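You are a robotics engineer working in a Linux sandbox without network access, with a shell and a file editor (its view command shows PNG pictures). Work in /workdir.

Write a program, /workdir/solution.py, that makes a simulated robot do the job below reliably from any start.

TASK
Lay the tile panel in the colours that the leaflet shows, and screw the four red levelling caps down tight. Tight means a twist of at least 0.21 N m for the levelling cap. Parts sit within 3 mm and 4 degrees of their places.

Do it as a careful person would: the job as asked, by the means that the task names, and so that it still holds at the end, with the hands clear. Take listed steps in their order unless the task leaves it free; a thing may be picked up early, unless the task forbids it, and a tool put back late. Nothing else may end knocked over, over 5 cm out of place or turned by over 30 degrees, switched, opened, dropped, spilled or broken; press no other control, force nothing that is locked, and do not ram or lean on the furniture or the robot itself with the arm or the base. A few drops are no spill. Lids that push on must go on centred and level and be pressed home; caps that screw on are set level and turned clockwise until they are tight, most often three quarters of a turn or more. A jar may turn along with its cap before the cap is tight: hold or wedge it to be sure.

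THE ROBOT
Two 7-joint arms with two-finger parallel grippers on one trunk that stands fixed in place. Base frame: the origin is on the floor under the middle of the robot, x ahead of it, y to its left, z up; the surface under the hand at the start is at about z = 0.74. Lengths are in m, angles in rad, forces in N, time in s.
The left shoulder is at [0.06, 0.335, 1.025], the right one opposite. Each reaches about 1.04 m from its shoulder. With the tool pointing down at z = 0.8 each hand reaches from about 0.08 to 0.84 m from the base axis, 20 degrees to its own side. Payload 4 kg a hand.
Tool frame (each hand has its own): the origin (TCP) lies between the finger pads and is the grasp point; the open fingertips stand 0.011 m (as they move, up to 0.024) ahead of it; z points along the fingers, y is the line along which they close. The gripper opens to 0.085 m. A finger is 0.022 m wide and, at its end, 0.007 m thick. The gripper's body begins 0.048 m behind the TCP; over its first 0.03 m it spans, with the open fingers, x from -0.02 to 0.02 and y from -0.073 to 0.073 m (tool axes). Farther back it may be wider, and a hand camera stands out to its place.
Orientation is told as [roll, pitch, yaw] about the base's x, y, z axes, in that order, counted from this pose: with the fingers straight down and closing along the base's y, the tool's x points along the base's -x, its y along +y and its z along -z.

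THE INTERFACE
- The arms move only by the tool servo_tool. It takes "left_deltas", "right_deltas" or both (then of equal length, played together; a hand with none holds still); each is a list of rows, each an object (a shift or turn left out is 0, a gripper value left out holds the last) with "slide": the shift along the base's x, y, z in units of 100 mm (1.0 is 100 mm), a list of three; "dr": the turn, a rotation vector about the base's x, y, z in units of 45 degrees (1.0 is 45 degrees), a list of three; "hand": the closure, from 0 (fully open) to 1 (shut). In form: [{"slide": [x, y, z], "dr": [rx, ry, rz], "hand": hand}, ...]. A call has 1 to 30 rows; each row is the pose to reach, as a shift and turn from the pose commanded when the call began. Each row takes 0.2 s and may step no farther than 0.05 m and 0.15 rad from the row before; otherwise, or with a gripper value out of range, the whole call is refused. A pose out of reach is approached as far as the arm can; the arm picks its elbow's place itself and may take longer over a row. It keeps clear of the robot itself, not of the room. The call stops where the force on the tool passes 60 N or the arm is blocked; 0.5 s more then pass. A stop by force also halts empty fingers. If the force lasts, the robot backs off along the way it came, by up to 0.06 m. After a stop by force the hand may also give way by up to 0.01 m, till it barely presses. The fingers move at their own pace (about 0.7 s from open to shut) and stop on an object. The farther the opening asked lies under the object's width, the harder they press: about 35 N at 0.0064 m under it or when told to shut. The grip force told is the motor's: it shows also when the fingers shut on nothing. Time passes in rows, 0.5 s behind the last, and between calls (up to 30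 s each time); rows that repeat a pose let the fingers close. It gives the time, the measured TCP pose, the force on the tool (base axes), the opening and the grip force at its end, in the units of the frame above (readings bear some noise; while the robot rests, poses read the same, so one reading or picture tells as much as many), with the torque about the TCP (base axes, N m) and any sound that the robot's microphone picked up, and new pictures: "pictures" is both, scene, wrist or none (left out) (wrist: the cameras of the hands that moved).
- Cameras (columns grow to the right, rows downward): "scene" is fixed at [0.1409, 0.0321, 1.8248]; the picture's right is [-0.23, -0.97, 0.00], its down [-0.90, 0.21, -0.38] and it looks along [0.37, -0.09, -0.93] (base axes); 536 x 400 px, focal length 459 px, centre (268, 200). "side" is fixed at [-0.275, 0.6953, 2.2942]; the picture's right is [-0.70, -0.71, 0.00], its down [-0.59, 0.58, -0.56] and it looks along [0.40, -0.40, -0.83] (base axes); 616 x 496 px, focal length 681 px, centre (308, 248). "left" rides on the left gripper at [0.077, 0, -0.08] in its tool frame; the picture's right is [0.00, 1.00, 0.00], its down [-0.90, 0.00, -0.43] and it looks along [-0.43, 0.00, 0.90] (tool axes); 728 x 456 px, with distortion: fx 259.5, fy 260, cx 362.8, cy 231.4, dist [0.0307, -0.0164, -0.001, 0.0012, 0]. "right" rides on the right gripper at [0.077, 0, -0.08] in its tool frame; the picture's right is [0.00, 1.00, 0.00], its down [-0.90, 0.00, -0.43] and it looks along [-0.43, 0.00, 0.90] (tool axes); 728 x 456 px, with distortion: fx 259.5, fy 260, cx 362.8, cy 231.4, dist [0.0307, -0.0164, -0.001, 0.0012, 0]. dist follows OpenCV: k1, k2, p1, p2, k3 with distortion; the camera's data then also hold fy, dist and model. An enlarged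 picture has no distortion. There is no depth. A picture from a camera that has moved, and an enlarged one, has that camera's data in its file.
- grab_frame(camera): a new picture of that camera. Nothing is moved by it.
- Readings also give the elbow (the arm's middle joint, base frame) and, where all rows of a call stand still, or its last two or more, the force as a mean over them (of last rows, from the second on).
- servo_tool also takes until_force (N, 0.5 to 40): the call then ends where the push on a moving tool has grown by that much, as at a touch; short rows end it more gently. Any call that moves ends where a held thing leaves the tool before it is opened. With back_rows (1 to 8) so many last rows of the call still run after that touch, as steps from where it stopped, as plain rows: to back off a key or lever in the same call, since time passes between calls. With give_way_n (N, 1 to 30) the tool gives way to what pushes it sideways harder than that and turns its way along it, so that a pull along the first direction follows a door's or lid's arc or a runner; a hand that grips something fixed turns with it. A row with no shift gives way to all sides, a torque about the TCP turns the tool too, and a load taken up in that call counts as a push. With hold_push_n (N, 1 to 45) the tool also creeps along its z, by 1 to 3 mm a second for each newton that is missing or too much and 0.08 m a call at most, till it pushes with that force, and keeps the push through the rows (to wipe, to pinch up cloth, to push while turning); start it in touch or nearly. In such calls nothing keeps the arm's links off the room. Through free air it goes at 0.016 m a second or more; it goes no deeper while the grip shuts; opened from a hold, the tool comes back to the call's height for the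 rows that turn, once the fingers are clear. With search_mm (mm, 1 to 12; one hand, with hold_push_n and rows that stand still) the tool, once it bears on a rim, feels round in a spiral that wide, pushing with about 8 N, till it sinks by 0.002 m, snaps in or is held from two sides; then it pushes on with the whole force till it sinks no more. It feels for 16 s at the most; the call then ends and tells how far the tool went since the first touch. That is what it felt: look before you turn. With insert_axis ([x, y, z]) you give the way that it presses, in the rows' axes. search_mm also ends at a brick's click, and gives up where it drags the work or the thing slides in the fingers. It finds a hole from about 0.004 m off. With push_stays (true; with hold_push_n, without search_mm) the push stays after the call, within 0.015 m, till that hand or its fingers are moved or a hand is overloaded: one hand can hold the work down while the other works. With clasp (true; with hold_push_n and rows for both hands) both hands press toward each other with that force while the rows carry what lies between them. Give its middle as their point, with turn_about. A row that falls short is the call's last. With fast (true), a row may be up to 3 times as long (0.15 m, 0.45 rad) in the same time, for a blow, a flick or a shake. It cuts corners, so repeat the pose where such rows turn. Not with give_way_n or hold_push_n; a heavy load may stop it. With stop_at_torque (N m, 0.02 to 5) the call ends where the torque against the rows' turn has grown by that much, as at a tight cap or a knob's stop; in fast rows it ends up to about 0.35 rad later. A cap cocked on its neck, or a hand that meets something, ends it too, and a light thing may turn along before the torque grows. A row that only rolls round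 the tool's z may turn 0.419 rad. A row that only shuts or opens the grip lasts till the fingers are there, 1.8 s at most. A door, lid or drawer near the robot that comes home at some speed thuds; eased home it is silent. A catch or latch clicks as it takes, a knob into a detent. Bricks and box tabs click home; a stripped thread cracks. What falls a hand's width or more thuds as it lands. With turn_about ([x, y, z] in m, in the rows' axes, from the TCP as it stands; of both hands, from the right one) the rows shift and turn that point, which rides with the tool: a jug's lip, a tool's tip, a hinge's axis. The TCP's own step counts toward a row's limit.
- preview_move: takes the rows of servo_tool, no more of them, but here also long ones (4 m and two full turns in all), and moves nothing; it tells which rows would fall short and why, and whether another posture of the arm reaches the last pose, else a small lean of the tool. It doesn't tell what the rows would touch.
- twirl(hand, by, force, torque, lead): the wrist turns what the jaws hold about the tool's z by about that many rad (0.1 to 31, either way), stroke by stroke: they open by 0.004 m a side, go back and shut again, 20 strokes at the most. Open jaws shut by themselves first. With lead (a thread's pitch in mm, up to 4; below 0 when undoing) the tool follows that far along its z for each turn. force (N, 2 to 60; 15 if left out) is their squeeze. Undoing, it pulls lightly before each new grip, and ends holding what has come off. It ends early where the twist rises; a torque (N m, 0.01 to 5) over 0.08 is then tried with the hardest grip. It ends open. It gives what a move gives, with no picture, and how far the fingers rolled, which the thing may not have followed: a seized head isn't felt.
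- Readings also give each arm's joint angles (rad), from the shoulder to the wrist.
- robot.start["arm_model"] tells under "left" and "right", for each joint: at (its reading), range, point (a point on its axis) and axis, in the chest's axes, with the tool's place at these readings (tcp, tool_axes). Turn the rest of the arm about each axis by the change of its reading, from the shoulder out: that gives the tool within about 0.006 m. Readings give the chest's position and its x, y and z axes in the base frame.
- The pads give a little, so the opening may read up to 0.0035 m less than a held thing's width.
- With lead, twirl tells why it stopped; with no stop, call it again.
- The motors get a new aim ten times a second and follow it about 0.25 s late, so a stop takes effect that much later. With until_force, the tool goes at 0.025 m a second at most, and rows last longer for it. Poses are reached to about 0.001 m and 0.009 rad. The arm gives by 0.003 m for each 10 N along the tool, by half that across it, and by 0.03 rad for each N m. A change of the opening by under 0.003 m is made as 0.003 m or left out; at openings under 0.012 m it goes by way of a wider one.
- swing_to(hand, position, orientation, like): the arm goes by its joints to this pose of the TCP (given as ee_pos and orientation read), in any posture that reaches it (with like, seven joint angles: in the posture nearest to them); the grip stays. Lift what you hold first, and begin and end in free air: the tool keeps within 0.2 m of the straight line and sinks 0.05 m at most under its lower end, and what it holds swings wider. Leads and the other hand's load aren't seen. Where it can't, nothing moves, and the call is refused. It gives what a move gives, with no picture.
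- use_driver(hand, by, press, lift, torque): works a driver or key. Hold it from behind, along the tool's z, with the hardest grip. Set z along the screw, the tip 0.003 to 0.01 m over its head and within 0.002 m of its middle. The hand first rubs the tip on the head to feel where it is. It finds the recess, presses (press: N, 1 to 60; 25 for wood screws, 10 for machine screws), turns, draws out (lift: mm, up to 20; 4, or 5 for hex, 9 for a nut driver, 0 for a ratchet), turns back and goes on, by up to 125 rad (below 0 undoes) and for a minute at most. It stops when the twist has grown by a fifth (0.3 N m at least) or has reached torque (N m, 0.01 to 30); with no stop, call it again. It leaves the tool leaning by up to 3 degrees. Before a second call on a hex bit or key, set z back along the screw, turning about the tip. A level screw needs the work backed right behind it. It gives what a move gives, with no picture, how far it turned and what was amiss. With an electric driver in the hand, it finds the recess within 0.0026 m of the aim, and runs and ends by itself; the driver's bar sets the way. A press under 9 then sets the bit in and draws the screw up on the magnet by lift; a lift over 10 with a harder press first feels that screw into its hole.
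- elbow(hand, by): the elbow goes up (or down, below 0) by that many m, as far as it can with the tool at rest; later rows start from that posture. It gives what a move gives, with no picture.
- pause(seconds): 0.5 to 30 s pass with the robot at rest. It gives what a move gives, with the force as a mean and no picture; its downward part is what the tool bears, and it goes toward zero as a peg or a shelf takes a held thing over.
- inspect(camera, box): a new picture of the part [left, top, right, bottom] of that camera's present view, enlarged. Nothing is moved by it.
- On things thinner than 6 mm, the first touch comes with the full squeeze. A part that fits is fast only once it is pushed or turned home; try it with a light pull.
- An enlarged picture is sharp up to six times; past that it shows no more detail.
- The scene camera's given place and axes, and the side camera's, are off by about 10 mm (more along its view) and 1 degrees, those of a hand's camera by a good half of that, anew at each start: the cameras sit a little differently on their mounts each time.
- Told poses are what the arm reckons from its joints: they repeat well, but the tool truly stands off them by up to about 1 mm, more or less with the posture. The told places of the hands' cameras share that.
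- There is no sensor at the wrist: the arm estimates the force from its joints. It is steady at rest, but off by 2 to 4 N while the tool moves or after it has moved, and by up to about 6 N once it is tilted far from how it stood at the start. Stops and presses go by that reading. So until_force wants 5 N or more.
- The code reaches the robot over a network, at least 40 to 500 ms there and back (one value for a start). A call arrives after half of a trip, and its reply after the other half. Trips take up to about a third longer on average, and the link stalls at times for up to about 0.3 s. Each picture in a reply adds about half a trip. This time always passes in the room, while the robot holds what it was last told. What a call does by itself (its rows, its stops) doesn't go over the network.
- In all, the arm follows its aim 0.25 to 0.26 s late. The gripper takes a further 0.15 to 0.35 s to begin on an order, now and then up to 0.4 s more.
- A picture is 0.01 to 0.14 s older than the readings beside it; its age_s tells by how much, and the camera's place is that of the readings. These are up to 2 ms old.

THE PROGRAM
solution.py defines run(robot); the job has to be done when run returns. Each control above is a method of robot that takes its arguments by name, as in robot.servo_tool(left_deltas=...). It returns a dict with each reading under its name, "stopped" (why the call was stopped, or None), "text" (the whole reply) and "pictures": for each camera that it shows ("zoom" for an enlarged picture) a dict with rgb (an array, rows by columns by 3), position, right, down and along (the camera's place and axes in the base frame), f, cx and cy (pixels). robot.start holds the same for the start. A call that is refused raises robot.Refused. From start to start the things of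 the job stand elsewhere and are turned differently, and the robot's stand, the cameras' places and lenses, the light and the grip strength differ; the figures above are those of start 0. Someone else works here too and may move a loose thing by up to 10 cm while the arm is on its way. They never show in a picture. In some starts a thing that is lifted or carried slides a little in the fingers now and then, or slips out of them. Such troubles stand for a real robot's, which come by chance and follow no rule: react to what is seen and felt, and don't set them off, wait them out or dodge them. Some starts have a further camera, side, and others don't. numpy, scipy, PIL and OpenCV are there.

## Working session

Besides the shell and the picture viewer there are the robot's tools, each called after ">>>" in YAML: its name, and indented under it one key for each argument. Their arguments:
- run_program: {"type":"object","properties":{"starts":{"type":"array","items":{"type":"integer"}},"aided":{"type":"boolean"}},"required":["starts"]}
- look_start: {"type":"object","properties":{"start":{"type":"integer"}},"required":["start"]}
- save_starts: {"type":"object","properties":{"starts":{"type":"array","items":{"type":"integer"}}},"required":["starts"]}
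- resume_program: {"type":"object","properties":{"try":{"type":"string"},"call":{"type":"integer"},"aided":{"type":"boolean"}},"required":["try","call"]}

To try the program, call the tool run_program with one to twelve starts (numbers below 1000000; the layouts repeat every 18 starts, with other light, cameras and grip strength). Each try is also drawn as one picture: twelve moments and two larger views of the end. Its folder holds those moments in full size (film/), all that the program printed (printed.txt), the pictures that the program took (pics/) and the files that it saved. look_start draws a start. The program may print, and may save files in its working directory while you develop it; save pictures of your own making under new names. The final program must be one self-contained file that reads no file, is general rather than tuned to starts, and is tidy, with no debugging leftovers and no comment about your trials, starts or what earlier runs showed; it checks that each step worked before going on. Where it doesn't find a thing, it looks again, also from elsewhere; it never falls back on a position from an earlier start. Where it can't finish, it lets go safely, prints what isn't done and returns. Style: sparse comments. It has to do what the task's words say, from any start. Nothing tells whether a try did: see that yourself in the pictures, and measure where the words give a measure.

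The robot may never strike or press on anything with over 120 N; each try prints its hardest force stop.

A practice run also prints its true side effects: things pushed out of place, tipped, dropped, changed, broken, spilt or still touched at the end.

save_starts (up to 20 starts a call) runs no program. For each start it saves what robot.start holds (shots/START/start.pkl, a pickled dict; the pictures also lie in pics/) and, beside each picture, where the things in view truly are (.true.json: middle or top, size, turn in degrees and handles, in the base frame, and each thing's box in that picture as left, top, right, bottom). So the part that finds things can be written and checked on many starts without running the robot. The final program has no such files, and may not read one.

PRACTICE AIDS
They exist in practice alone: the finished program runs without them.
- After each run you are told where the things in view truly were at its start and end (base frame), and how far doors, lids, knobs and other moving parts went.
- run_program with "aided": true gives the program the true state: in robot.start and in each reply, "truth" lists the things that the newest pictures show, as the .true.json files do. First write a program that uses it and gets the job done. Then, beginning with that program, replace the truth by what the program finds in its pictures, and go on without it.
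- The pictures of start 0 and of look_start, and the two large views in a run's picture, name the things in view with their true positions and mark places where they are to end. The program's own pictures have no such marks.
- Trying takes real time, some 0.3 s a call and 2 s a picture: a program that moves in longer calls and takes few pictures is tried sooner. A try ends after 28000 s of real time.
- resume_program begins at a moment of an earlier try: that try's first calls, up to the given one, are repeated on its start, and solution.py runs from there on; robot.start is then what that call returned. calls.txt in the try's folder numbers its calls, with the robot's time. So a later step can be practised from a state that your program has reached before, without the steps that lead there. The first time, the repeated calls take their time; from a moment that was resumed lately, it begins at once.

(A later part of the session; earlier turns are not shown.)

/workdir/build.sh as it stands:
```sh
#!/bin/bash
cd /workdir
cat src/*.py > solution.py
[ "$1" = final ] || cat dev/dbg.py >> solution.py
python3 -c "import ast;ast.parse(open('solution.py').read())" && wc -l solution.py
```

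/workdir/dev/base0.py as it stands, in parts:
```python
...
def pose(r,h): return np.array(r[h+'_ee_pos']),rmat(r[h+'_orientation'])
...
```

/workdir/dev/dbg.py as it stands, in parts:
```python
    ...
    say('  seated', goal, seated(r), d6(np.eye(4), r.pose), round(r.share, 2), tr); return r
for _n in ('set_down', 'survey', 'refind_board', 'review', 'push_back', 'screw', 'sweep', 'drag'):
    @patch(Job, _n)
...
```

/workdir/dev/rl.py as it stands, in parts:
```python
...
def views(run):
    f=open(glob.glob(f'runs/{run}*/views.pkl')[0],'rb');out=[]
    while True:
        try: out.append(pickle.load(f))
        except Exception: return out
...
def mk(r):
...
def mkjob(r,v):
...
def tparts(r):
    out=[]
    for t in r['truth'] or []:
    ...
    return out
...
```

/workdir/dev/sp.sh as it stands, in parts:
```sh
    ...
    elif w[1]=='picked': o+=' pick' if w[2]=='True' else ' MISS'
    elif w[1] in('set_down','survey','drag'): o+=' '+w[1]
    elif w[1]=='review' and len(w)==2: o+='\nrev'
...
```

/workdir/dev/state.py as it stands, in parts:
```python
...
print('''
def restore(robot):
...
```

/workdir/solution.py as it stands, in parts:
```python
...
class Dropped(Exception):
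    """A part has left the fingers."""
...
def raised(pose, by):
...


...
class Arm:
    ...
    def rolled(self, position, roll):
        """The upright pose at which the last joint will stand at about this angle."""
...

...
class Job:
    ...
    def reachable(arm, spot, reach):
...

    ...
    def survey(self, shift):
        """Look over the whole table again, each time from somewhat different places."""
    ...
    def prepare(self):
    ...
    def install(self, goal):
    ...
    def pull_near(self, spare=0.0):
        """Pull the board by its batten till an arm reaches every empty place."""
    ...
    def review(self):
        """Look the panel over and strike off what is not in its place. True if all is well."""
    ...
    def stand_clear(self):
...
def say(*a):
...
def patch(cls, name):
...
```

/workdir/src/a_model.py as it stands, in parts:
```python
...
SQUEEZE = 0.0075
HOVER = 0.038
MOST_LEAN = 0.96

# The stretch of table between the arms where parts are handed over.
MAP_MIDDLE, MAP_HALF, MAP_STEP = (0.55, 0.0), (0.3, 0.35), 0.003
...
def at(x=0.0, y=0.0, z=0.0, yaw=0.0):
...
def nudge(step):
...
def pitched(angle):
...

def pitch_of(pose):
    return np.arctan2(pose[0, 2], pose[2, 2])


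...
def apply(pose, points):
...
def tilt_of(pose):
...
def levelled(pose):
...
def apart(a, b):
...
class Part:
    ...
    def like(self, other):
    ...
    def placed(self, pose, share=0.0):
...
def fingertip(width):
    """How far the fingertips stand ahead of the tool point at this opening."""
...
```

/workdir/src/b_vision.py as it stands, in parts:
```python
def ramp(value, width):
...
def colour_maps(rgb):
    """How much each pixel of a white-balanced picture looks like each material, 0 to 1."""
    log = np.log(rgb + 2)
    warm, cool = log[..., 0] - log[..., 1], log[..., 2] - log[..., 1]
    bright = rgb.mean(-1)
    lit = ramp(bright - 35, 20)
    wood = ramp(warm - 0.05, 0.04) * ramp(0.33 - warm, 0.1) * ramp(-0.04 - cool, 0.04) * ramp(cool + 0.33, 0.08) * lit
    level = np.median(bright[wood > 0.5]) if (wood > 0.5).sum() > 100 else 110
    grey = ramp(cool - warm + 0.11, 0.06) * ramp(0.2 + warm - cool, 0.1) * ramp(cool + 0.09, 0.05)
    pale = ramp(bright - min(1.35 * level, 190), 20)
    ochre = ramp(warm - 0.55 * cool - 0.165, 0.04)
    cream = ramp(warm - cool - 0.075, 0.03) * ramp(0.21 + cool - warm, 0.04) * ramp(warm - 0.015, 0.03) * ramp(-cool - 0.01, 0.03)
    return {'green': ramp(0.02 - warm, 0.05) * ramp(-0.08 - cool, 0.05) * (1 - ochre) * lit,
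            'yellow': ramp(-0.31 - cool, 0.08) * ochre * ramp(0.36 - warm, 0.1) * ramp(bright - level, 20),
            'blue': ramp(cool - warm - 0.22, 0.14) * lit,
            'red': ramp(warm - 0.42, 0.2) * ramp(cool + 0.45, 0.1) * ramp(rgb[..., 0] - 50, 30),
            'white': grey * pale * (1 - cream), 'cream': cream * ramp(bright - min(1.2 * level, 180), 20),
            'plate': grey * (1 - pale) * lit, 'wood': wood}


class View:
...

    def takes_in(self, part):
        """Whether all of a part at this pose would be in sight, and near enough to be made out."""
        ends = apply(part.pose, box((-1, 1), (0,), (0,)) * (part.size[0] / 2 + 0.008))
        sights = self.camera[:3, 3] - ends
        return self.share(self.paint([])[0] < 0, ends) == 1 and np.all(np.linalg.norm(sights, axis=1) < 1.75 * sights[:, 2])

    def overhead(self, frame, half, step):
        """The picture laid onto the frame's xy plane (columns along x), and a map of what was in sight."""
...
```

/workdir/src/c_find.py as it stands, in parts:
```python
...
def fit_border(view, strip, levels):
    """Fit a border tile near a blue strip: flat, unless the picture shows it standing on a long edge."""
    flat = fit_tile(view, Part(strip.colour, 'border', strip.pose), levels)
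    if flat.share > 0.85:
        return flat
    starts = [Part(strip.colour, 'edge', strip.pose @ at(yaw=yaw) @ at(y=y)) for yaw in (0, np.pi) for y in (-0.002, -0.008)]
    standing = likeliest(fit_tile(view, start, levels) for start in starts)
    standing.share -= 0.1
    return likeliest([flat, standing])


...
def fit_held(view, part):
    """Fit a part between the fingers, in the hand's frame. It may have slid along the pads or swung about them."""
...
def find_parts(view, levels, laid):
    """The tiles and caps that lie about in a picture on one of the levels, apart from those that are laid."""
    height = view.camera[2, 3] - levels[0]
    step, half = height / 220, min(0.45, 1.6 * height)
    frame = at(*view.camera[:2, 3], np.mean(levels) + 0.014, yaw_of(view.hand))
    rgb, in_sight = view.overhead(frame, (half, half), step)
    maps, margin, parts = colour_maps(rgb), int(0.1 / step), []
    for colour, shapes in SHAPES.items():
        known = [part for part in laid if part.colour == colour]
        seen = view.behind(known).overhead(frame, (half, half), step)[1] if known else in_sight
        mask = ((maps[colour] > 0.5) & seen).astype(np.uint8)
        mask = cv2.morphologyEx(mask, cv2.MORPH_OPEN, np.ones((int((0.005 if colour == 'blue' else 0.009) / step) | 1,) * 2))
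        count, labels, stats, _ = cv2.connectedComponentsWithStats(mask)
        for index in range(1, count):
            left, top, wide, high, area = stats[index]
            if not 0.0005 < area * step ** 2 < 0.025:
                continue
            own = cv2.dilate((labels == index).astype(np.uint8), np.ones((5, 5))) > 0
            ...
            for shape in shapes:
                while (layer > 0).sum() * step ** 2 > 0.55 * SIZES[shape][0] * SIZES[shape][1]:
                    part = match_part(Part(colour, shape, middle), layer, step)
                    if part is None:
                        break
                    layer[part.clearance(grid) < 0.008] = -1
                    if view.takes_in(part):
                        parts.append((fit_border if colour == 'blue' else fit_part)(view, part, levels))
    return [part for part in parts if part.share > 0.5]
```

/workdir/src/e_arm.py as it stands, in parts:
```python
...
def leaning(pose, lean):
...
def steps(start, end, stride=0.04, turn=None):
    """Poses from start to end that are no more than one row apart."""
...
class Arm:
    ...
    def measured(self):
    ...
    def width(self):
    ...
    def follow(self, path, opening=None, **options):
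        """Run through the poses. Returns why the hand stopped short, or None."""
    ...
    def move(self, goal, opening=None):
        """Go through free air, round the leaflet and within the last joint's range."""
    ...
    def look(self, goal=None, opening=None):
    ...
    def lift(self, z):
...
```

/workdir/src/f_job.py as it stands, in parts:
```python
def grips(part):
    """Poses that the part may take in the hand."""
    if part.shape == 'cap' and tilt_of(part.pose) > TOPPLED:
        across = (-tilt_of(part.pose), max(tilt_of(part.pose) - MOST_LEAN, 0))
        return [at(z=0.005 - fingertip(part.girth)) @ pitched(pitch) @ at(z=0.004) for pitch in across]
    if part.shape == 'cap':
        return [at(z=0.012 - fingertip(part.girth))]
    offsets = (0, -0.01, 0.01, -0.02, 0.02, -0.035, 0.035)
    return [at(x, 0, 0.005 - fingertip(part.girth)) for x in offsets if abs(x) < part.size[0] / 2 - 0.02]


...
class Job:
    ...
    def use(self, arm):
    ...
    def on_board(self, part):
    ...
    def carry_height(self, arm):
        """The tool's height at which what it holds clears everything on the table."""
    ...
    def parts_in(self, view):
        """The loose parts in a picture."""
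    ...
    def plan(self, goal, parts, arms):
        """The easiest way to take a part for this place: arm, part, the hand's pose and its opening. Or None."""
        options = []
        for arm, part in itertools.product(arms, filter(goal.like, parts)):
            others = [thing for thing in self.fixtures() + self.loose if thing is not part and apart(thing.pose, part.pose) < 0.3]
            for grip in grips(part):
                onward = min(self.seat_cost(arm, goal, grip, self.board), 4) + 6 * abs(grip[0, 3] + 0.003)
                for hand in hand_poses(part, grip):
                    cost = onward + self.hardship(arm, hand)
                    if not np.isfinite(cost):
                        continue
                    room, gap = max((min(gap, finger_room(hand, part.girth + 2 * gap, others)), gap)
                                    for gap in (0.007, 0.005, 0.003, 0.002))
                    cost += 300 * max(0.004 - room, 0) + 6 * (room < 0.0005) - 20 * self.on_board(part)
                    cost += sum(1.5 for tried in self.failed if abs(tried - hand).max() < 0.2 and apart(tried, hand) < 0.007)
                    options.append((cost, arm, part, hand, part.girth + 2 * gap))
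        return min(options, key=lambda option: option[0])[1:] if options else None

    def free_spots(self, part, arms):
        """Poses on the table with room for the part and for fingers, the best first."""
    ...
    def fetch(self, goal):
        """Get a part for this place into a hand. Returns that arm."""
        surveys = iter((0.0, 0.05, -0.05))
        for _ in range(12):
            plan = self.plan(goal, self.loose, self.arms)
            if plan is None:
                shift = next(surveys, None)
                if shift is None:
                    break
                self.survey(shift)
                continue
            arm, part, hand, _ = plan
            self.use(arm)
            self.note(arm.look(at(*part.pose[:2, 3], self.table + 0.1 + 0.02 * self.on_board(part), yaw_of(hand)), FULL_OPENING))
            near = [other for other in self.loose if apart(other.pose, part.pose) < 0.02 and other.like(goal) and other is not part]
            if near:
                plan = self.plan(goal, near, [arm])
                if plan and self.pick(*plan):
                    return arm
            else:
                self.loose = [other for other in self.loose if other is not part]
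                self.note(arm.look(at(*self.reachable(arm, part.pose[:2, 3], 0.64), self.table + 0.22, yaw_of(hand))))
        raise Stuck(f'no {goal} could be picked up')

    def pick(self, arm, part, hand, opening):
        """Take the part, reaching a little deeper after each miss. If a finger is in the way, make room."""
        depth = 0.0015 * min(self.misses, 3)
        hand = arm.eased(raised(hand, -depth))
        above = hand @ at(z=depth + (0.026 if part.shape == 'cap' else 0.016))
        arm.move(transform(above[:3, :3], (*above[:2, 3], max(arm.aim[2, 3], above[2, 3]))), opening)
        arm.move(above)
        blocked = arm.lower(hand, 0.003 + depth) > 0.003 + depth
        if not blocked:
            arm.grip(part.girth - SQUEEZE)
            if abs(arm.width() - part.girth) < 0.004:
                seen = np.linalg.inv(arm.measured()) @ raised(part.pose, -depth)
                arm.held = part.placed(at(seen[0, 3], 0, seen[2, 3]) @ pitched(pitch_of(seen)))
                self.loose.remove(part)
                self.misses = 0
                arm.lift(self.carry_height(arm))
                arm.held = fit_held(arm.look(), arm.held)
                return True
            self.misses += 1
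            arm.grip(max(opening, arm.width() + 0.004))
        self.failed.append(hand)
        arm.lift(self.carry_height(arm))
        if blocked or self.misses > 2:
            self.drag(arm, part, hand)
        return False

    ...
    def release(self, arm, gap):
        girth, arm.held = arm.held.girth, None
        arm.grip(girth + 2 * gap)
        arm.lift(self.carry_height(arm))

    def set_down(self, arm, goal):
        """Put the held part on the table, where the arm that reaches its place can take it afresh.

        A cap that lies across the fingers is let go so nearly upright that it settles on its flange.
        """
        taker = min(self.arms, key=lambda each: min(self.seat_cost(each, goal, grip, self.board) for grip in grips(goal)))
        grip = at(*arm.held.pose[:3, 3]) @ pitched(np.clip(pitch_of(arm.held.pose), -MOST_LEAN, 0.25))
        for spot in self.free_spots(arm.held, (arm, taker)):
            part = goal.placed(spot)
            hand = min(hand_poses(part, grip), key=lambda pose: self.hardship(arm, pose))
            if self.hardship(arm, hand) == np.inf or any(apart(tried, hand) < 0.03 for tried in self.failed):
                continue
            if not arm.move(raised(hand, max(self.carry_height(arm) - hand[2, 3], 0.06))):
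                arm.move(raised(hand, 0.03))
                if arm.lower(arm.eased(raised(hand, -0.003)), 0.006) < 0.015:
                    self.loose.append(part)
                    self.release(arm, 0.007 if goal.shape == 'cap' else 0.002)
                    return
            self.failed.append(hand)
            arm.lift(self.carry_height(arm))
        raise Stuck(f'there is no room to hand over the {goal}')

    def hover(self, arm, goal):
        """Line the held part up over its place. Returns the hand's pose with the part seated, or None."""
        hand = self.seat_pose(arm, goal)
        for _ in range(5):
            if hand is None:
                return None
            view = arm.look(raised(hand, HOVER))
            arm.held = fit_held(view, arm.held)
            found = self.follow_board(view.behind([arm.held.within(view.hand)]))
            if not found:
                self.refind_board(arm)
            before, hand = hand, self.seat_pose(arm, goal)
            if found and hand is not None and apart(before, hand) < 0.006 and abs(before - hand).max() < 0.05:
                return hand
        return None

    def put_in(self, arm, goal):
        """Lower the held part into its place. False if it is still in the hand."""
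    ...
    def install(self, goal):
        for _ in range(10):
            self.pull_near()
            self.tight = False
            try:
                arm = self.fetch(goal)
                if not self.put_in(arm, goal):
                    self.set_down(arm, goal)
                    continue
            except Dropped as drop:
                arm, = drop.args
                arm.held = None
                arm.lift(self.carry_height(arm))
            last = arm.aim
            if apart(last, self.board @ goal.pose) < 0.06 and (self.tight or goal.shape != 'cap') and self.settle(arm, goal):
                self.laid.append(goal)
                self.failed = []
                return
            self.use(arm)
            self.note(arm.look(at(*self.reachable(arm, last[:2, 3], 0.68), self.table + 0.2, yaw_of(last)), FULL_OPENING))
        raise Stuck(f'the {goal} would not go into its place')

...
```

View /workdir/v/a.png

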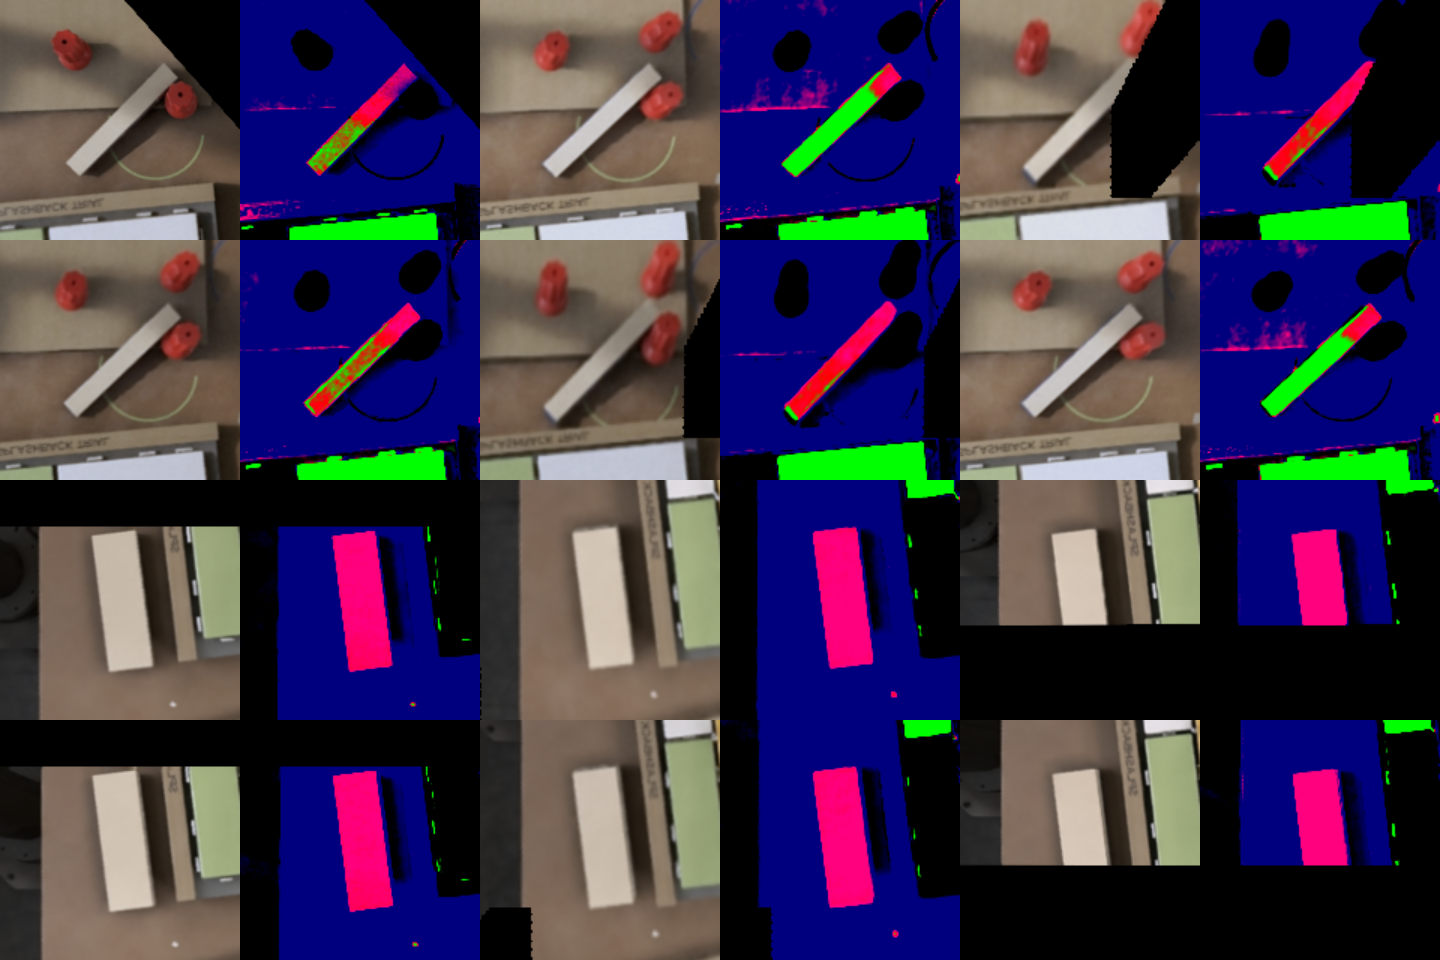

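```bash
cd /workdir && cat > dev/sub.py <<'E'
def sub(p,*pairs):
    s=open(p).read()
    for a,b in pairs:
        assert s.count(a)==1,(p,a,s.count(a))
        s=s.replace(a,b)
    open(p,'w').write(s)
E
python3 - <<'E'
exec(open('dev/sub.py').read())
sub('src/b_vision.py',
("    cream = ramp(warm - cool - 0.075, 0.03) * ramp(0.21 + cool - warm, 0.04) * ramp(warm - 0.015, 0.03) * ramp(-cool - 0.01, 0.03)\n",
 "    clay = ramp(0.21 + cool - warm, 0.04) * ramp(0.1 + warm - cool, 0.04) * ramp(warm + 0.005, 0.03)\n"),
("'white': grey * pale * (1 - cream), 'cream': cream * ramp(bright - min(1.2 * level, 180), 20),\n            'plate'",
 "'cream': clay * ramp(bright - min(1.2 * level, 180), 20),\n            'white': grey * pale, 'plate'"),
("    def takes_in(self, part):\n",
'''    def shows_back(self, tile):
        """Whether a pale tile shows the cream of its back rather than a white glaze."""
        rgb, seen = self.overhead(tile.pose, tile.size[:2] * 0.35, 0.003)
        red, _, blue = rgb[seen].sum(axis=0)
        return tile.shape == 'border' or red > 1.085 * blue

    def takes_in(self, part):
'''))
sub('src/c_find.py',
("        known = [part for part in laid if part.colour == colour]\n","        known = [part for part in laid if part.colour == ('white' if colour == 'cream' else colour)]\n"),
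("    return [part for part in parts if part.share > 0.5]\n",
 "    return [part for part in parts if part.share > 0.5\n            and (part.colour not in ('white', 'cream') or (part.colour == 'cream') == view.shows_back(part))]\n"))
E
cat > dev/t3.py <<'E'
# false upset tiles, and border flat/edge scores, over logged aided runs
exec(open('dev/rl.py').read())
_ft=fit_tile;REC=[]
def fit_tile(view,tile,levels):
    r=_ft(view,tile,levels);REC.append((r.shape,r.share,tilt_of(r.pose)));return r
C=Counter()
for d in sorted(sum((glob.glob('runs/'+p) for p in sys.argv[1:]),[])):
    V=views(d[5:])
    for r in V[15:]:
        if r['who'] not in('fetch','overlook','install') or not r['truth']: continue
        v=mk(r);j=mkjob(r,v);T=tparts(r);REC.clear();F=j.parts_in(v);C['views']+=1
        for q in F:
            t=min(T,key=lambda t:apart(t.pose,q.pose),default=None);near=t is not None and apart(t.pose,q.pose)<0.02
            up=q.colour=='cream' or q.shape=='edge';tup=near and t.shape!='cap' and t.tilt>60
            C[up,tup]+=1
            if up!=tup: print(d[5:],r['i'],r['who'],q.colour,q.shape,q.pose[:3,3].round(3),'t%.0f q%.2f'%(np.degrees(tilt_of(q.pose)),q.share),'| true',(t.colour,t.shape,t.tilt) if near else None,'board',apply(np.linalg.inv(j.board),q.pose[:3,3])[:2].round(2),flush=True)
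print(C)
E
timeout 570 python3 dev/t3.py '023*'
```

```text
023_start226 41 install cream border [0.363 0.165 0.752] t0 q0.64 | true None board [0.18 0.03]
023_start226 76 install cream border [0.359 0.165 0.752] t0 q0.58 | true None board [0.19 0.03]
023_start226 92 install cream border [0.355 0.163 0.752] t0 q0.64 | true None board [0.19 0.03]
023_start226 92 install cream border [0.38  0.16  0.773] t0 q0.53 | true None board [0.16 0.03]
023_start227 72 install cream half [0.478 0.249 0.761] t0 q0.60 | true None board [-0.16  0.31]
023_start227 81 install cream half [0.712 0.226 0.761] t0 q0.50 | true None board [0.08 0.31]
023_start227 91 install cream half [0.711 0.229 0.752] t0 q0.52 | true None board [0.08 0.31]
023_start227 91 install cream long [0.513 0.241 0.761] t0 q0.50 | true None board [-0.12  0.31]
023_start227 106 overlook cream half [0.462 0.265 0.761] t0 q0.60 | true None board [-0.17  0.33]
023_start230 76 fetch cream half [ 0.535 -0.361  0.761] t0 q0.51 | true None board [ 0.42 -0.09]
```

```bash
cd /workdir && python3 - <<'E'
exec(open('dev/sub.py').read())
sub('src/c_find.py',
("    standing.share -= 0.1\n","    standing.share -= 0.04\n"),
("if part.share > 0.5\n","if part.share > (0.75 if part.colour == 'cream' else 0.5)\n"))
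sub('src/a_model.py',("MOST_LEAN = 0.96\n","MOST_LEAN = 0.96\nTIPPING = 0.74\n"))
sub('src/f_job.py',
("    return [at(x, 0, 0.005 - fingertip(part.girth)) for x in offsets","    depth = 0.008 if part.shape == 'edge' else 0.005\n    return [at(x, 0, depth - fingertip(part.girth)) for x in offsets"),
("itertools.product(arms, filter(goal.like, parts))","itertools.product(arms, filter(goal.served_by, parts))"),
("6 * (room < 0.0005) - 20 * self.on_board(part)","6 * (room < 0.0005) + 10 * (not goal.like(part)) - 20 * self.on_board(part)"),
("            near = [other for other in self.loose if apart(other.pose, part.pose) < 0.02 and other.like(goal) and other is not part]\n",
 "            near = [other for other in filter(goal.served_by, self.loose) if apart(other.pose, part.pose) < 0.02 and other is not part]\n"),
("                arm.held = part.placed(at(seen[0, 3], 0, seen[2, 3]) @ pitched(pitch_of(seen)))\n",
 "                facing = at(yaw=np.pi * (part.shape == 'edge' and seen[0, 0] < 0))\n                arm.held = part.placed(at(seen[0, 3], 0, seen[2, 3]) @ pitched(pitch_of(seen)) @ facing)\n"),
("        arm.grip(girth + 2 * gap)\n        arm.lift(self.carry_height(arm))\n",
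 "        arm.grip(girth + 2 * gap)\n        if abs(arm.aim[2, 1]) > 0.5:\n            arm.move(arm.aim @ at(z=0.025))\n        arm.lift(self.carry_height(arm))\n"),
("        A cap that lies across the fingers is let go so nearly upright that it settles on its flange.\n",
 "        A cap that lies across the fingers is let go so nearly upright that it settles on its flange,\n        and a border tile that is held on edge so far over that it falls on its back.\n"),
("        for spot in self.free_spots(arm.held, (arm, taker)):\n",
 '''        if arm.held.shape == 'edge':
            grip = arm.held.pose @ at(0, -0.006, -0.02) @ rolled_over(-TIPPING) @ at(0, -0.01, 0.012)
        for spot in self.free_spots(goal, (arm, taker)):
'''),
("    def hover(self, arm, goal):\n",
'''    def turn_over(self, giver, goal):
        """Pass a tile that is held by its back to the other hand, which takes it by its face. Returns the arm that has it."""
        taker = next(arm for arm in self.arms if arm is not giver)
        upright = {arm: at(0.45, 0.14 * arm.side, self.table + 0.17, arm.side * np.pi / 2) for arm in self.arms}
        level = {arm: leaning(upright[arm], (-arm.side * np.pi / 2, 0, 0)) for arm in self.arms}
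        giver.lift(self.table + 0.17)
        for arm, opening in ((giver, None), (taker, goal.girth + 0.016)):
            arm.move(upright[arm], opening)
            arm.move(level[arm])
        giver.move(giver.aim @ at(z=-0.11))
        giver.held = fit_held(giver.look(), giver.held)
        back = levelled(giver.held.pose)
        grip = at(back[0, 3] - np.copysign(0.026, back[0, 3]), 0, 0.0065 - fingertip(goal.girth))
        hand = giver.measured() @ back @ at(z=-goal.size[2]) @ rolled_over(np.pi) @ np.linalg.inv(grip)
        taker.move(hand @ at(z=0.02))
        if not taker.follow(steps(taker.aim, hand, 0.002), until_force=10):
            taker.grip(goal.girth - SQUEEZE)
        if abs(taker.width() - goal.girth) < 0.004:
            giver.held, taker.held = None, goal.placed(grip)
        holder, empty = (taker, giver) if taker.held else (giver, taker)
        empty.grip(goal.girth + 0.016)
        for arm in (empty, holder):
            arm.move(level[arm])
        for arm in (empty, holder):
            arm.move(upright[arm])
        self.use(holder)
        return holder

    def hover(self, arm, goal):
'''),
("                if not self.put_in(arm, goal):\n",
 "                face_up = goal.like(arm.held)\n                if arm.held.colour == 'cream':\n                    arm = self.turn_over(arm, goal)\n                if not (face_up and self.put_in(arm, goal)):\n"))
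sub('src/a_model.py',("def pitch_of(pose):\n","def rolled_over(angle):\n    return nudge([0, 0, 0, angle, 0, 0])\n\n\ndef pitch_of(pose):\n"))
sub('dev/dbg.py',("'sweep', 'drag')","'sweep', 'drag', 'turn_over')"))
sub('dev/sp.sh',("'survey','drag')","'survey','drag','turn_over')"))
E
for r in 023_start232 023_start227 024_start314 023_start233; do echo $r; grep -n "DROPPED" -A4 runs/$r/trace.txt | tail -5 | cut -c1-150; grep "====" runs/$r/trace.txt | tail -1; done; grep -c . runs/023_start232/calls.txt; sed -n 300,306p runs/023_start232/calls.txt | cut -c1-150
```

```text
023_start232
258: 521.2 !!!! DROPPED [0.5891 -0.1162 0.8285 y-1.695 t0.008] w 0.0552
259- 522.1  view 66 settle right [0.5891 -0.1171 0.8371 y-1.695 t0.005] q7 0.67 res [ 0.  -0.7  0.3] call 277
260- 522.1   board True 0.77 [ 0.3  0.  -0.2 -0.3 -0.2  0.5]
261- 522.1   seated green half tile False [ -4.5   0.9  12.4 -48.   86.2  -2.9] 0.22 
262- 523.6  view 67 settle right [0.5949 -0.0851 0.8603 y-1.681 t0.004] q7 0.68 res [-0.  -0.3  0. ] call 279
 555.7 ==== install white long tile [-0.0725  0.0425] call 300
023_start227
413: 838.5 !!!! DROPPED [0.6686 -0.1515 0.8303 y2.417 t0.008] w 0.0300
414- 841.7  view 104 install right [0.6687 -0.1513 0.9404 y2.416 t0.007] q7 -0.94 res [-0.1  0.1  0.3] call 430
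415- 841.7   sees r c 0.614 -0.330 0.774 t0 q0.80
416- 841.7 survey
417- 852.9  view 105 overlook left [0.5301 0.4397 1.0296 y1.569 t0.003] q7 1.96 res [ 0.1 -0.2 -0.3] call 433
 822.0 ==== install blue border tile [0.0725 0.08  ] call 418
024_start314
238: 438.7 !!!! DROPPED [0.4586 -0.1808 0.8295 y2.615 t0.006] w 0.0115
239- 441.0  view 60 install right [0.4585 -0.1805 0.9404 y2.615 t0.003] q7 -0.91 res [-0.1  0.2  0.5] call 236
240- 441.0   sees 
241- 441.0 survey
242- 450.5  view 61 overlook left [0.5305 0.4401 1.0293 y1.569 t0.003] q7 1.87 res [ 0.4  0.1 -0.4] call 239
 422.1 ==== install blue border tile [0.0725 0.08  ] call 224
023_start233
317: 606.6 !!!! DROPPED [0.5221 -0.1570 0.8295 y-2.988 t0.002] w 0.0300
318- 607.8  view 83 settle right [0.5221 -0.1572 0.8356 y-2.990 t0.003] q7 -0.23 res [ 0.  -0.2 -0.1] call 312
319- 607.8   board True 0.81 [ 0.4 -0.3 -0.3 -0.3 -0.4  0.1]
320- 607.8   seated blue border tile False [-3.  -2.3  0.   0.  -0.  -1.1] 0.19 
321- 610.2  view 84 settle right [0.5213 -0.1575 0.8614 y-2.990 t0.000] q7 -0.23 res [-0.1 -0.4 -0.4] call 314
 587.0 ==== install blue border tile [0.0725 0.08  ] call 301
344
300 554.5 s servo_tool
301 555.7 s servo_tool
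302 559.0 s servo_tool
303 560.8 s servo_tool
304 560.9 s grab_frame
305 562.7 s servo_tool
306 562.7 s grab_frame
```

```bash
cd /workdir && cat > dev/res.sh <<'E'
#!/bin/bash
# res.sh RUN CALL [N]: build a program that resumes a logged run and lays the next N parts
cd /workdir; ./build.sh; python3 dev/state.py $1 $2 >> solution.py
cat >> solution.py <<P
def _run(robot):
    job = restore(robot); job.survey(0)
    for goal in [g for g in job.goals if g not in job.laid][:${3:-1}]: job.install(goal)
    job.stand_clear(); print('resumed part done')
P
E
chmod +x dev/res.sh; dev/res.sh 023_start232 300
```

```text
1601 solution.py
```

>>> resume_program:
  try: "023_start232"
  call: 300
  aided: true

```text
start 232: the program ran to its end; ended at 883 s after 168 calls; force stops 0; side effects: none; picture: runs/030_start232/film.png
truly, at the start (base frame, m): tile backer board middle [0.629, 0.02, 0.763], turned -97.0 degrees; green wall tile middle [0.559, 0.365, 0.755], turned -105.0 degrees; white wall tile middle [0.727, 0.386, 0.755], turned -80.0 degrees; white half tile middle [0.546, -0.371, 0.755], turned -98.0 degrees; yellow wall tile middle [0.481, -0.313, 0.755], turned -98.0 degrees; green half tile middle [0.559, -0.276, 0.755], turned -98.0 degrees; white wall tile middle [0.489, 0.383, 0.755], turned -105.0 degrees; green wall tile middle [0.628, 0.346, 0.755], turned -105.0 degrees; blue border tile middle [0.612, -0.332, 0.755], turned -98.0 degrees; blue border tile middle [0.659, -0.338, 0.755], turned -98.0 degrees; levelling cap middle [0.724, -0.275, 0.761], turned -98.0 degrees; levelling cap middle [0.717, -0.322, 0.761], turned -98.0 degrees; levelling cap middle [0.711, -0.37, 0.761], turned -98.0 degrees; levelling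 cap middle [0.704, -0.417, 0.761], turned -98.0 degrees; small tile board middle [0.595, -0.329, 0.744], turned -98.0 degrees; long tile board middle [0.593, 0.355, 0.744], turned -105.0 degrees
truly, at the end (base frame, m): tile backer board middle [0.616, 0.022, 0.763], turned -97.0 degrees; green wall tile middle [0.559, 0.365, 0.755], turned -105.0 degrees; white wall tile middle [0.55, -0.043, 0.767], turned -97.0 degrees; white half tile middle [0.62, 0.132, 0.767], turned 84.0 degrees; yellow wall tile middle [0.608, 0.024, 0.767], turned -96.0 degrees; green half tile middle [0.596, -0.085, 0.767], turned -96.0 degrees; white wall tile middle [0.469, 0.135, 0.746], turned -97.0 degrees; green wall tile middle [0.566, 0.101, 0.767], turned -97.0 degrees; blue border tile middle [0.612, -0.332, 0.755], turned -98.0 degrees; blue border tile middle [0.659, -0.338, 0.755], turned -98.0 degrees; levelling cap middle [0.724, -0.275, 0.761], turned -98.0 degrees; levelling cap middle [0.717, -0.322, 0.761], turned -98.0 degrees; levelling cap middle [0.711, -0.37, 0.761], turned -98.0 degrees; levelling cap middle [0.704, -0.417, 0.761], turned -98.0 degrees; small tile board middle [0.595, -0.329, 0.744], turned -98.0 degrees; tile leaflet middle [0.885, -0.055, 0.873], turned -90.0 degrees
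Traceback (most recent call last):
  File "solution.py", line 1599, in run
    try: _run(robot)
         ~~~~^^^^^^^
  File "solution.py", line 1616, in _run
    for goal in [g for g in job.goals if g not in job.laid][:1]: job.install(goal)
                                                                 ~~~~~~~~~~~^^^^^^
  File "solution.py", line 1511, in <lambda>
    setattr(cls, name, lambda self, *a, **k: f(old, self, *a, **k))
                                             ~^^^^^^^^^^^^^^^^^^^^
  File "solution.py", line 1589, in _
    return old(self, goal)
  File "solution.py", line 1365, in install
    arm = self.fetch(goal)
  File "solution.py", line 1138, in fetch
    raise Stuck(f'no {goal} could be picked up')
<run_path>.Stuck: no green half tile could be picked up

clock 883 real 360 views 20 drops 0
```

```bash
cd /workdir && dev/res.sh 023_start232 306 && grep -n "job.laid=" solution.py && grep -E "stock" runs/030_start232/trace.txt | head -1
```

```text
1601 solution.py
1608:    job.laid=job.goals[:5];vs=[]
 589.4 stock 9 g l 0.559 0.364 0.762 t0 q0.97; g h 0.596 -0.085 0.774 t0 q0.96; b b 0.658 -0.338 0.762 t0 q0.92; r c 0.710 -0.369 0.775 t0 q0.89; r c 0.703 -0.417 0.775 t0 q0.87; b b 0.614 -0.335 0.753 t0 q0.94; r c 0.716 -0.322 0.775 t0 q0.88; c l 0.471 0.135 0.753 t0 q0.91; r c 0.723 -0.274 0.775 t0 q0.93
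```

>>> resume_program:
  try: "023_start232"
  call: 300
  aided: true

```text
start 232: the program ran to its end; ended at 700 s after 72 calls; force stops 0; side effects: none; picture: runs/031_start232/film.png
truly, at the start (base frame, m): tile backer board middle [0.629, 0.02, 0.763], turned -97.0 degrees; green wall tile middle [0.559, 0.365, 0.755], turned -105.0 degrees; white wall tile middle [0.727, 0.386, 0.755], turned -80.0 degrees; white half tile middle [0.546, -0.371, 0.755], turned -98.0 degrees; yellow wall tile middle [0.481, -0.313, 0.755], turned -98.0 degrees; green half tile middle [0.559, -0.276, 0.755], turned -98.0 degrees; white wall tile middle [0.489, 0.383, 0.755], turned -105.0 degrees; green wall tile middle [0.628, 0.346, 0.755], turned -105.0 degrees; blue border tile middle [0.612, -0.332, 0.755], turned -98.0 degrees; blue border tile middle [0.659, -0.338, 0.755], turned -98.0 degrees; levelling cap middle [0.724, -0.275, 0.761], turned -98.0 degrees; levelling cap middle [0.717, -0.322, 0.761], turned -98.0 degrees; levelling cap middle [0.711, -0.37, 0.761], turned -98.0 degrees; levelling cap middle [0.704, -0.417, 0.761], turned -98.0 degrees; small tile board middle [0.595, -0.329, 0.744], turned -98.0 degrees; long tile board middle [0.593, 0.355, 0.744], turned -105.0 degrees
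truly, at the end (base frame, m): tile backer board middle [0.616, 0.022, 0.763], turned -97.0 degrees; green wall tile middle [0.559, 0.365, 0.755], turned -105.0 degrees; white wall tile middle [0.55, -0.043, 0.767], turned -97.0 degrees; white half tile middle [0.621, 0.132, 0.767], turned 83.0 degrees; yellow wall tile middle [0.608, 0.024, 0.767], turned -96.0 degrees; green half tile middle [0.595, -0.085, 0.767], turned -97.0 degrees; white wall tile middle [0.665, 0.09, 0.767], turned 83.0 degrees; green wall tile middle [0.566, 0.101, 0.767], turned -97.0 degrees; blue border tile middle [0.612, -0.332, 0.755], turned -98.0 degrees; blue border tile middle [0.659, -0.338, 0.755], turned -98.0 degrees; levelling cap middle [0.724, -0.275, 0.761], turned -98.0 degrees; levelling cap middle [0.717, -0.322, 0.761], turned -98.0 degrees; levelling cap middle [0.711, -0.37, 0.761], turned -98.0 degrees; levelling cap middle [0.704, -0.417, 0.761], turned -98.0 degrees; long tile board middle [0.593, 0.355, 0.744], turned -105.0 degrees; small tile board middle [0.595, -0.329, 0.744], turned -98.0 degrees
resumed part done
clock 700 real 151 views 15 drops 0
```

```bash
cd /workdir && sed -n '/==== install/,$p' runs/031_start232/trace.txt | cut -c1-200
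```

```text
 589.2 ==== install white long tile [-0.0725  0.0425] call 20
 610.9  view 8 fetch left [0.4708 0.1361 0.8405 y1.444 t0.002] q7 1.06 res [ 0.3 -0.1 -0.2] call 23
 610.9   sees c l 0.469 0.135 0.753 t0 q0.99
 610.9 pick left cream long tile [0.4695 0.1348 0.7528 y1.445 t0.000] grip [-20.    0.  -16.8] open 0.059 stretch 0.453
 617.6   lower ends -0.3 mm above
 620.1  view 9 pick left [0.4720 0.1551 0.8295 y1.445 t0.002] q7 1.10 res [0.  0.3 0.2] call 29
 620.1   held [-19.5   0.  -17.4   0.   -2.    0. ] -> [-19.5   0.2 -17.4  -0.   -2.    0.1] 0.96
 620.1   picked True w 0.0448
 620.1 turn_over
 633.4  view 10 turn_over left [0.4498 0.0299 0.9102 y1.569 t1.568] q7 2.61 res [-0.3 -0.2 -0.3] call 36
 633.4   held [-19.5   0.2 -17.4  -0.   -2.    0.1] -> [-19.6   0.2 -17.4  -0.   -2.    0.3] 0.96
 652.6 set_down
 660.6    call servo_tool right touch  F [ 0. -1.  1.] w 0.0452
 660.6   lower ends 1.9 mm above
 670.3  view 11 fetch left [0.4296 -0.0368 0.8409 y1.573 t0.003] q7 0.60 res [-0.3 -0.6  0.1] call 53
 670.3   sees w l 0.430 -0.036 0.753 t0 q0.98
 670.3 pick left white long tile [0.4302 -0.0361 0.7528 y1.562 t0.000] grip [-20.    0.  -16.8] open 0.059 stretch 0.513
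 678.0   lower ends -0.5 mm above
 680.2  view 12 pick left [0.4299 -0.0161 0.8286 y1.562 t0.001] q7 0.62 res [-0.4  0.   0.1] call 59
 680.2   held [-20.1   0.  -16.5   0.    4.    0. ] -> [-20.    0.2 -16.5  -0.    4.1  -0.4] 0.96
 680.2   picked True w 0.0448
 682.7  view 13 hover left [0.6671 0.1103 0.8279 y1.456 t0.003] q7 1.18 res [ 0.3  0.3 -0.3] call 61
 682.7   held [-20.    0.2 -16.5  -0.    4.1  -0.4] -> [-20.1   0.2 -16.5  -0.    4.1  -0.7] 0.96
 682.7   board True 0.85 [ 0.1  1.4 -0.   0.  -0.  -1.7]
 689.3    call servo_tool left touch  F [1. 1. 3.] w 0.0448
 689.3   lower ends 5.7 mm above
 691.8  view 14 settle left [0.6682 0.1088 0.8368 y1.456 t0.008] q7 1.19 res [-0.2 -0.6  0. ] call 66
 691.8   board True 0.82 [ 0.1 -0.1  0.  -0.1 -0.1 -0.8]
 691.8   seated white long tile True [-0.4 -0.4 -0.  -0.  -0.  -1.9] 0.98 TRUE [-0.4 -0.8 -0.7] tilt 0
 696.0   lower ends 2.6 mm above
 697.1   lies_flat True
```

View /workdir/runs/031_start232/film.png

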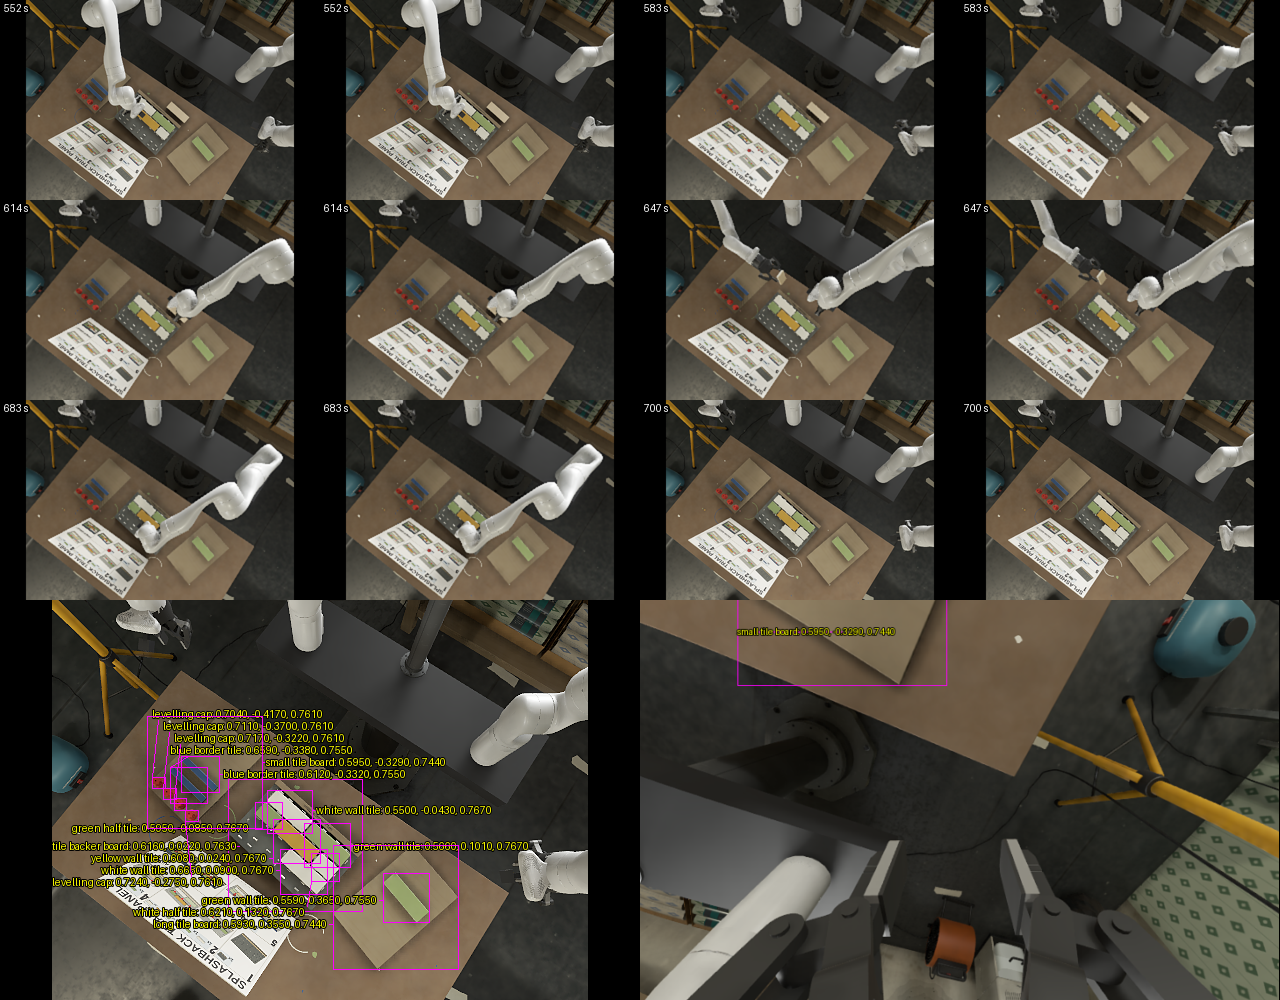

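```bash
cd /workdir && python3 -c "
import pickle;s=pickle.load(open('shots/2000/start.pkl','rb'));m=s['arm_model']['left'];print([j['range'] for j in m['joints']] if 'joints' in m else m.keys())"; dev/res.sh 024_start314 238 && grep -n "job.laid=" solution.py
```

```text
dict_keys(['at', 'range', 'point', 'axis', 'slides', 'tcp', 'tool_axes'])
1601 solution.py
1608:    job.laid=job.goals[:8];vs=[]
```

>>> resume_program:
  try: "024_start314"
  call: 236
  aided: true

```text
start 314: the program ran to its end; ended at 560 s after 57 calls; force stops 0; side effects: none; picture: runs/032_start314/film.png
truly, at the start (base frame, m): tile backer board middle [0.479, -0.01, 0.763], turned -168.0 degrees; green wall tile middle [0.488, 0.341, 0.755], turned -67.0 degrees; white wall tile middle [0.621, 0.396, 0.755], turned -67.0 degrees; white half tile middle [0.447, -0.334, 0.755], turned -85.0 degrees; yellow wall tile middle [0.371, -0.293, 0.755], turned -85.0 degrees; green half tile middle [0.438, -0.239, 0.755], turned -85.0 degrees; white wall tile middle [0.397, 0.347, 0.755], turned -74.0 degrees; green wall tile middle [0.554, 0.368, 0.755], turned -67.0 degrees; blue border tile middle [0.502, -0.281, 0.755], turned -85.0 degrees; blue border tile middle [0.549, -0.277, 0.755], turned -85.0 degrees; levelling cap middle [0.598, -0.2, 0.761], turned -85.0 degrees; levelling cap middle [0.603, -0.248, 0.761], turned -85.0 degrees; levelling cap middle [0.607, -0.296, 0.761], turned -85.0 degrees; levelling cap middle [0.606, -0.366, 0.761], turned 147.0 degrees; small tile board middle [0.485, -0.283, 0.744], turned -85.0 degrees; long tile board middle [0.521, 0.355, 0.744], turned -67.0 degrees
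truly, at the end (base frame, m): tile backer board middle [0.479, -0.01, 0.763], turned -168.0 degrees; green wall tile middle [0.416, -0.066, 0.767], turned -168.0 degrees; white wall tile middle [0.396, 0.032, 0.767], turned -168.0 degrees; white half tile middle [0.584, 0.019, 0.767], turned 12.0 degrees; yellow wall tile middle [0.477, -0.002, 0.767], turned 12.0 degrees; green half tile middle [0.371, -0.024, 0.767], turned 12.0 degrees; white wall tile middle [0.558, -0.036, 0.767], turned -168.0 degrees; green wall tile middle [0.539, 0.062, 0.767], turned 12.0 degrees; blue border tile middle [0.424, -0.103, 0.767], turned 12.0 degrees; blue border tile middle [0.566, -0.073, 0.767], turned 12.0 degrees; levelling cap middle [0.598, -0.2, 0.761], turned -85.0 degrees; levelling cap middle [0.603, -0.248, 0.761], turned -85.0 degrees; levelling cap middle [0.607, -0.296, 0.761], turned -85.0 degrees; levelling cap middle [0.606, -0.366, 0.761], turned 147.0 degrees; long tile board middle [0.521, 0.355, 0.744], turned -67.0 degrees; small tile board middle [0.485, -0.283, 0.744], turned -85.0 degrees
resumed part done
clock 559 real 104 views 14 drops 0
```

```bash
cd /workdir && python3 -c "
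import pickle;s=pickle.load(open('shots/2000/start.pkl','rb'));print(s['arm_model']['left']['range'])"; sed -n '/ stock/,$p' runs/032_start314/trace.txt | cut -c1-200
```

```text
[[-3.05433, 3.05433], [-2.19911, 2.19911], [-3.05433, 3.05433], [0.03491, 2.53073], [-3.05433, 3.05433], [-2.04204, 2.04204], [-3.05433, 3.05433]]
 479.5 stock 5 b e 0.468 -0.207 0.760 t0 q0.84; r c 0.606 -0.365 0.774 t0 q0.94; r c 0.598 -0.199 0.774 t0 q0.94; r c 0.606 -0.295 0.774 t0 q0.87; r c 0.602 -0.247 0.774 t0 q0.93
 479.5 ==== install blue border tile [0.0725 0.08  ] call 20
 496.1  view 8 fetch right [0.4685 -0.2066 0.8399 y-1.030 t0.006] q7 1.51 res [0.  0.  0.1] call 22
 496.1   sees b e 0.470 -0.205 0.769 t0 q0.89
 496.1 pick right blue edge tile [0.4700 -0.2053 0.7688 y2.112 t0.000] grip [  0.    0.  -15.9] open 0.026 stretch 0.436
 503.2   lower ends -0.4 mm above
 505.8  view 9 pick right [0.4698 -0.2052 0.8349 y-1.032 t0.003] q7 1.50 res [-0.2  0.1  0.3] call 28
 505.8   held [  -0.1    0.   -15.6   -3.1   -0.  3141.6] -> [    0.6    -0.3   -15.6     3.1    -0.  -3141.4] 0.83
 505.8   picked True w 0.0120
 505.8 set_down
 515.6    call servo_tool right touch  F [-1. -0. -1.] w 0.0120
 515.6   lower ends 4.1 mm above
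 526.6  view 10 fetch left [0.3845 0.1437 0.8391 y-2.885 t0.007] q7 -0.49 res [-0.4 -0.2 -0.5] call 37
 526.6   sees b b 0.387 0.143 0.752 t0 q0.98
 526.6 pick left blue border tile [0.3872 0.1433 0.7518 y-2.885 t0.000] grip [ -0.  -0. -19.] open 0.034 stretch 0.383
 533.9   lower ends -0.3 mm above
 536.9  view 11 pick left [0.3870 0.1429 0.8302 y-2.885 t0.004] q7 -0.47 res [-0.2 -0.3  0.3] call 43
 536.9   held [ -0.3   0.  -18.7   0.   -4.    0. ] -> [ -0.3   0.  -18.7   0.   -4.   -0.3] 0.93
 536.9   picked True w 0.0199
 539.4  view 12 hover left [0.4242 -0.1024 0.8296 y-2.932 t0.002] q7 -0.84 res [ 0.2 -0.2  0.2] call 45
 539.4   held [ -0.3   0.  -18.7   0.   -4.   -0.3] -> [ -0.4  -0.2 -18.7   0.   -4.   -0.6] 0.9
 539.4   board True 0.83 [ 0.7  1.  -0.1  0.5  0.3 -4.4]
 546.1    call servo_tool left touch  F [-0. -1. -0.] w 0.0199
 546.1   lower ends 5.3 mm above
 548.6  view 13 settle left [0.4235 -0.1029 0.8358 y-2.939 t0.002] q7 -0.84 res [0.4 0.2 0. ] call 50
 548.6   board True 0.84 [ 0.  -0.1 -0.   0.1  0.  -1. ]
 548.6   seated blue border tile True [-0.9  0.2  0.  -0.  -0.  -2.3] 0.95 TRUE [-0.7  0.4  0.5] tilt 0
 553.5    call servo_tool left touch  F [-1.  0.  1.] w 0.0020
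 553.5   lower ends 3.3 mm above
 554.5   lies_flat True
```

```bash
cd /workdir && cat > dev/perturb3.py <<'E'
PD = {}
@patch(Job, 'hover')
def _(old, self, arm, goal):
    if 'R' not in PD:
        PD['R'] = np.random.default_rng(int(abs(self.board[0, 3]) * 1e6)); PD['todo'] = set(PD['R'].choice(7, 3, replace=False)) | {7, 8}
    R, k = PD['R'], self.goals.index(goal)
    if k not in PD['todo']: return old(self, arm, goal)
    PD['todo'].remove(k)
    src = self.board[:2, 3] * (1, 0) + (-0.05, 0.3 * arm.side); seat = (self.board @ goal.pose)[:2, 3]
    spot = src + (seat - src) * R.uniform(0.1, 0.9); spot[0] = min(spot[0], 0.66)
    if goal.shape == 'border' and R.random() < 0.6:
        say('PERTURB edge')
        arm.move(arm.rolled((*spot, self.table + 0.14), R.uniform(-1, 1)))
        arm.move(arm.aim @ rolled_over(R.choice([-1, 1]) * 1.0)); arm.move(raised(arm.aim, -0.055 + 0.0 * 1))
    else:
        say('PERTURB flip')
        arm = self.turn_over(arm, goal)
        spot = self.reachable(arm, spot, 0.66)
        arm.move(arm.rolled((*spot, self.table + 0.12), R.uniform(-1.5, 1.5))); arm.move(raised(arm.aim, self.carry_height(arm) - 0.008 - arm.aim[2, 3]))
    arm.held = None; arm.grip(goal.girth + 0.012)
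    raise Dropped(arm)
def _run(robot):
    job = Job(robot)
    try:
        job.prepare(); job.pull_near(spare=0.005)
        for goal in job.goals[:9]: job.install(goal)
        print('review', job.review())
    except Stuck as e: print('Stuck', e)
    job.stand_clear()
E
./build.sh && cat dev/perturb3.py >> solution.py
```

```text
1601 solution.py
```

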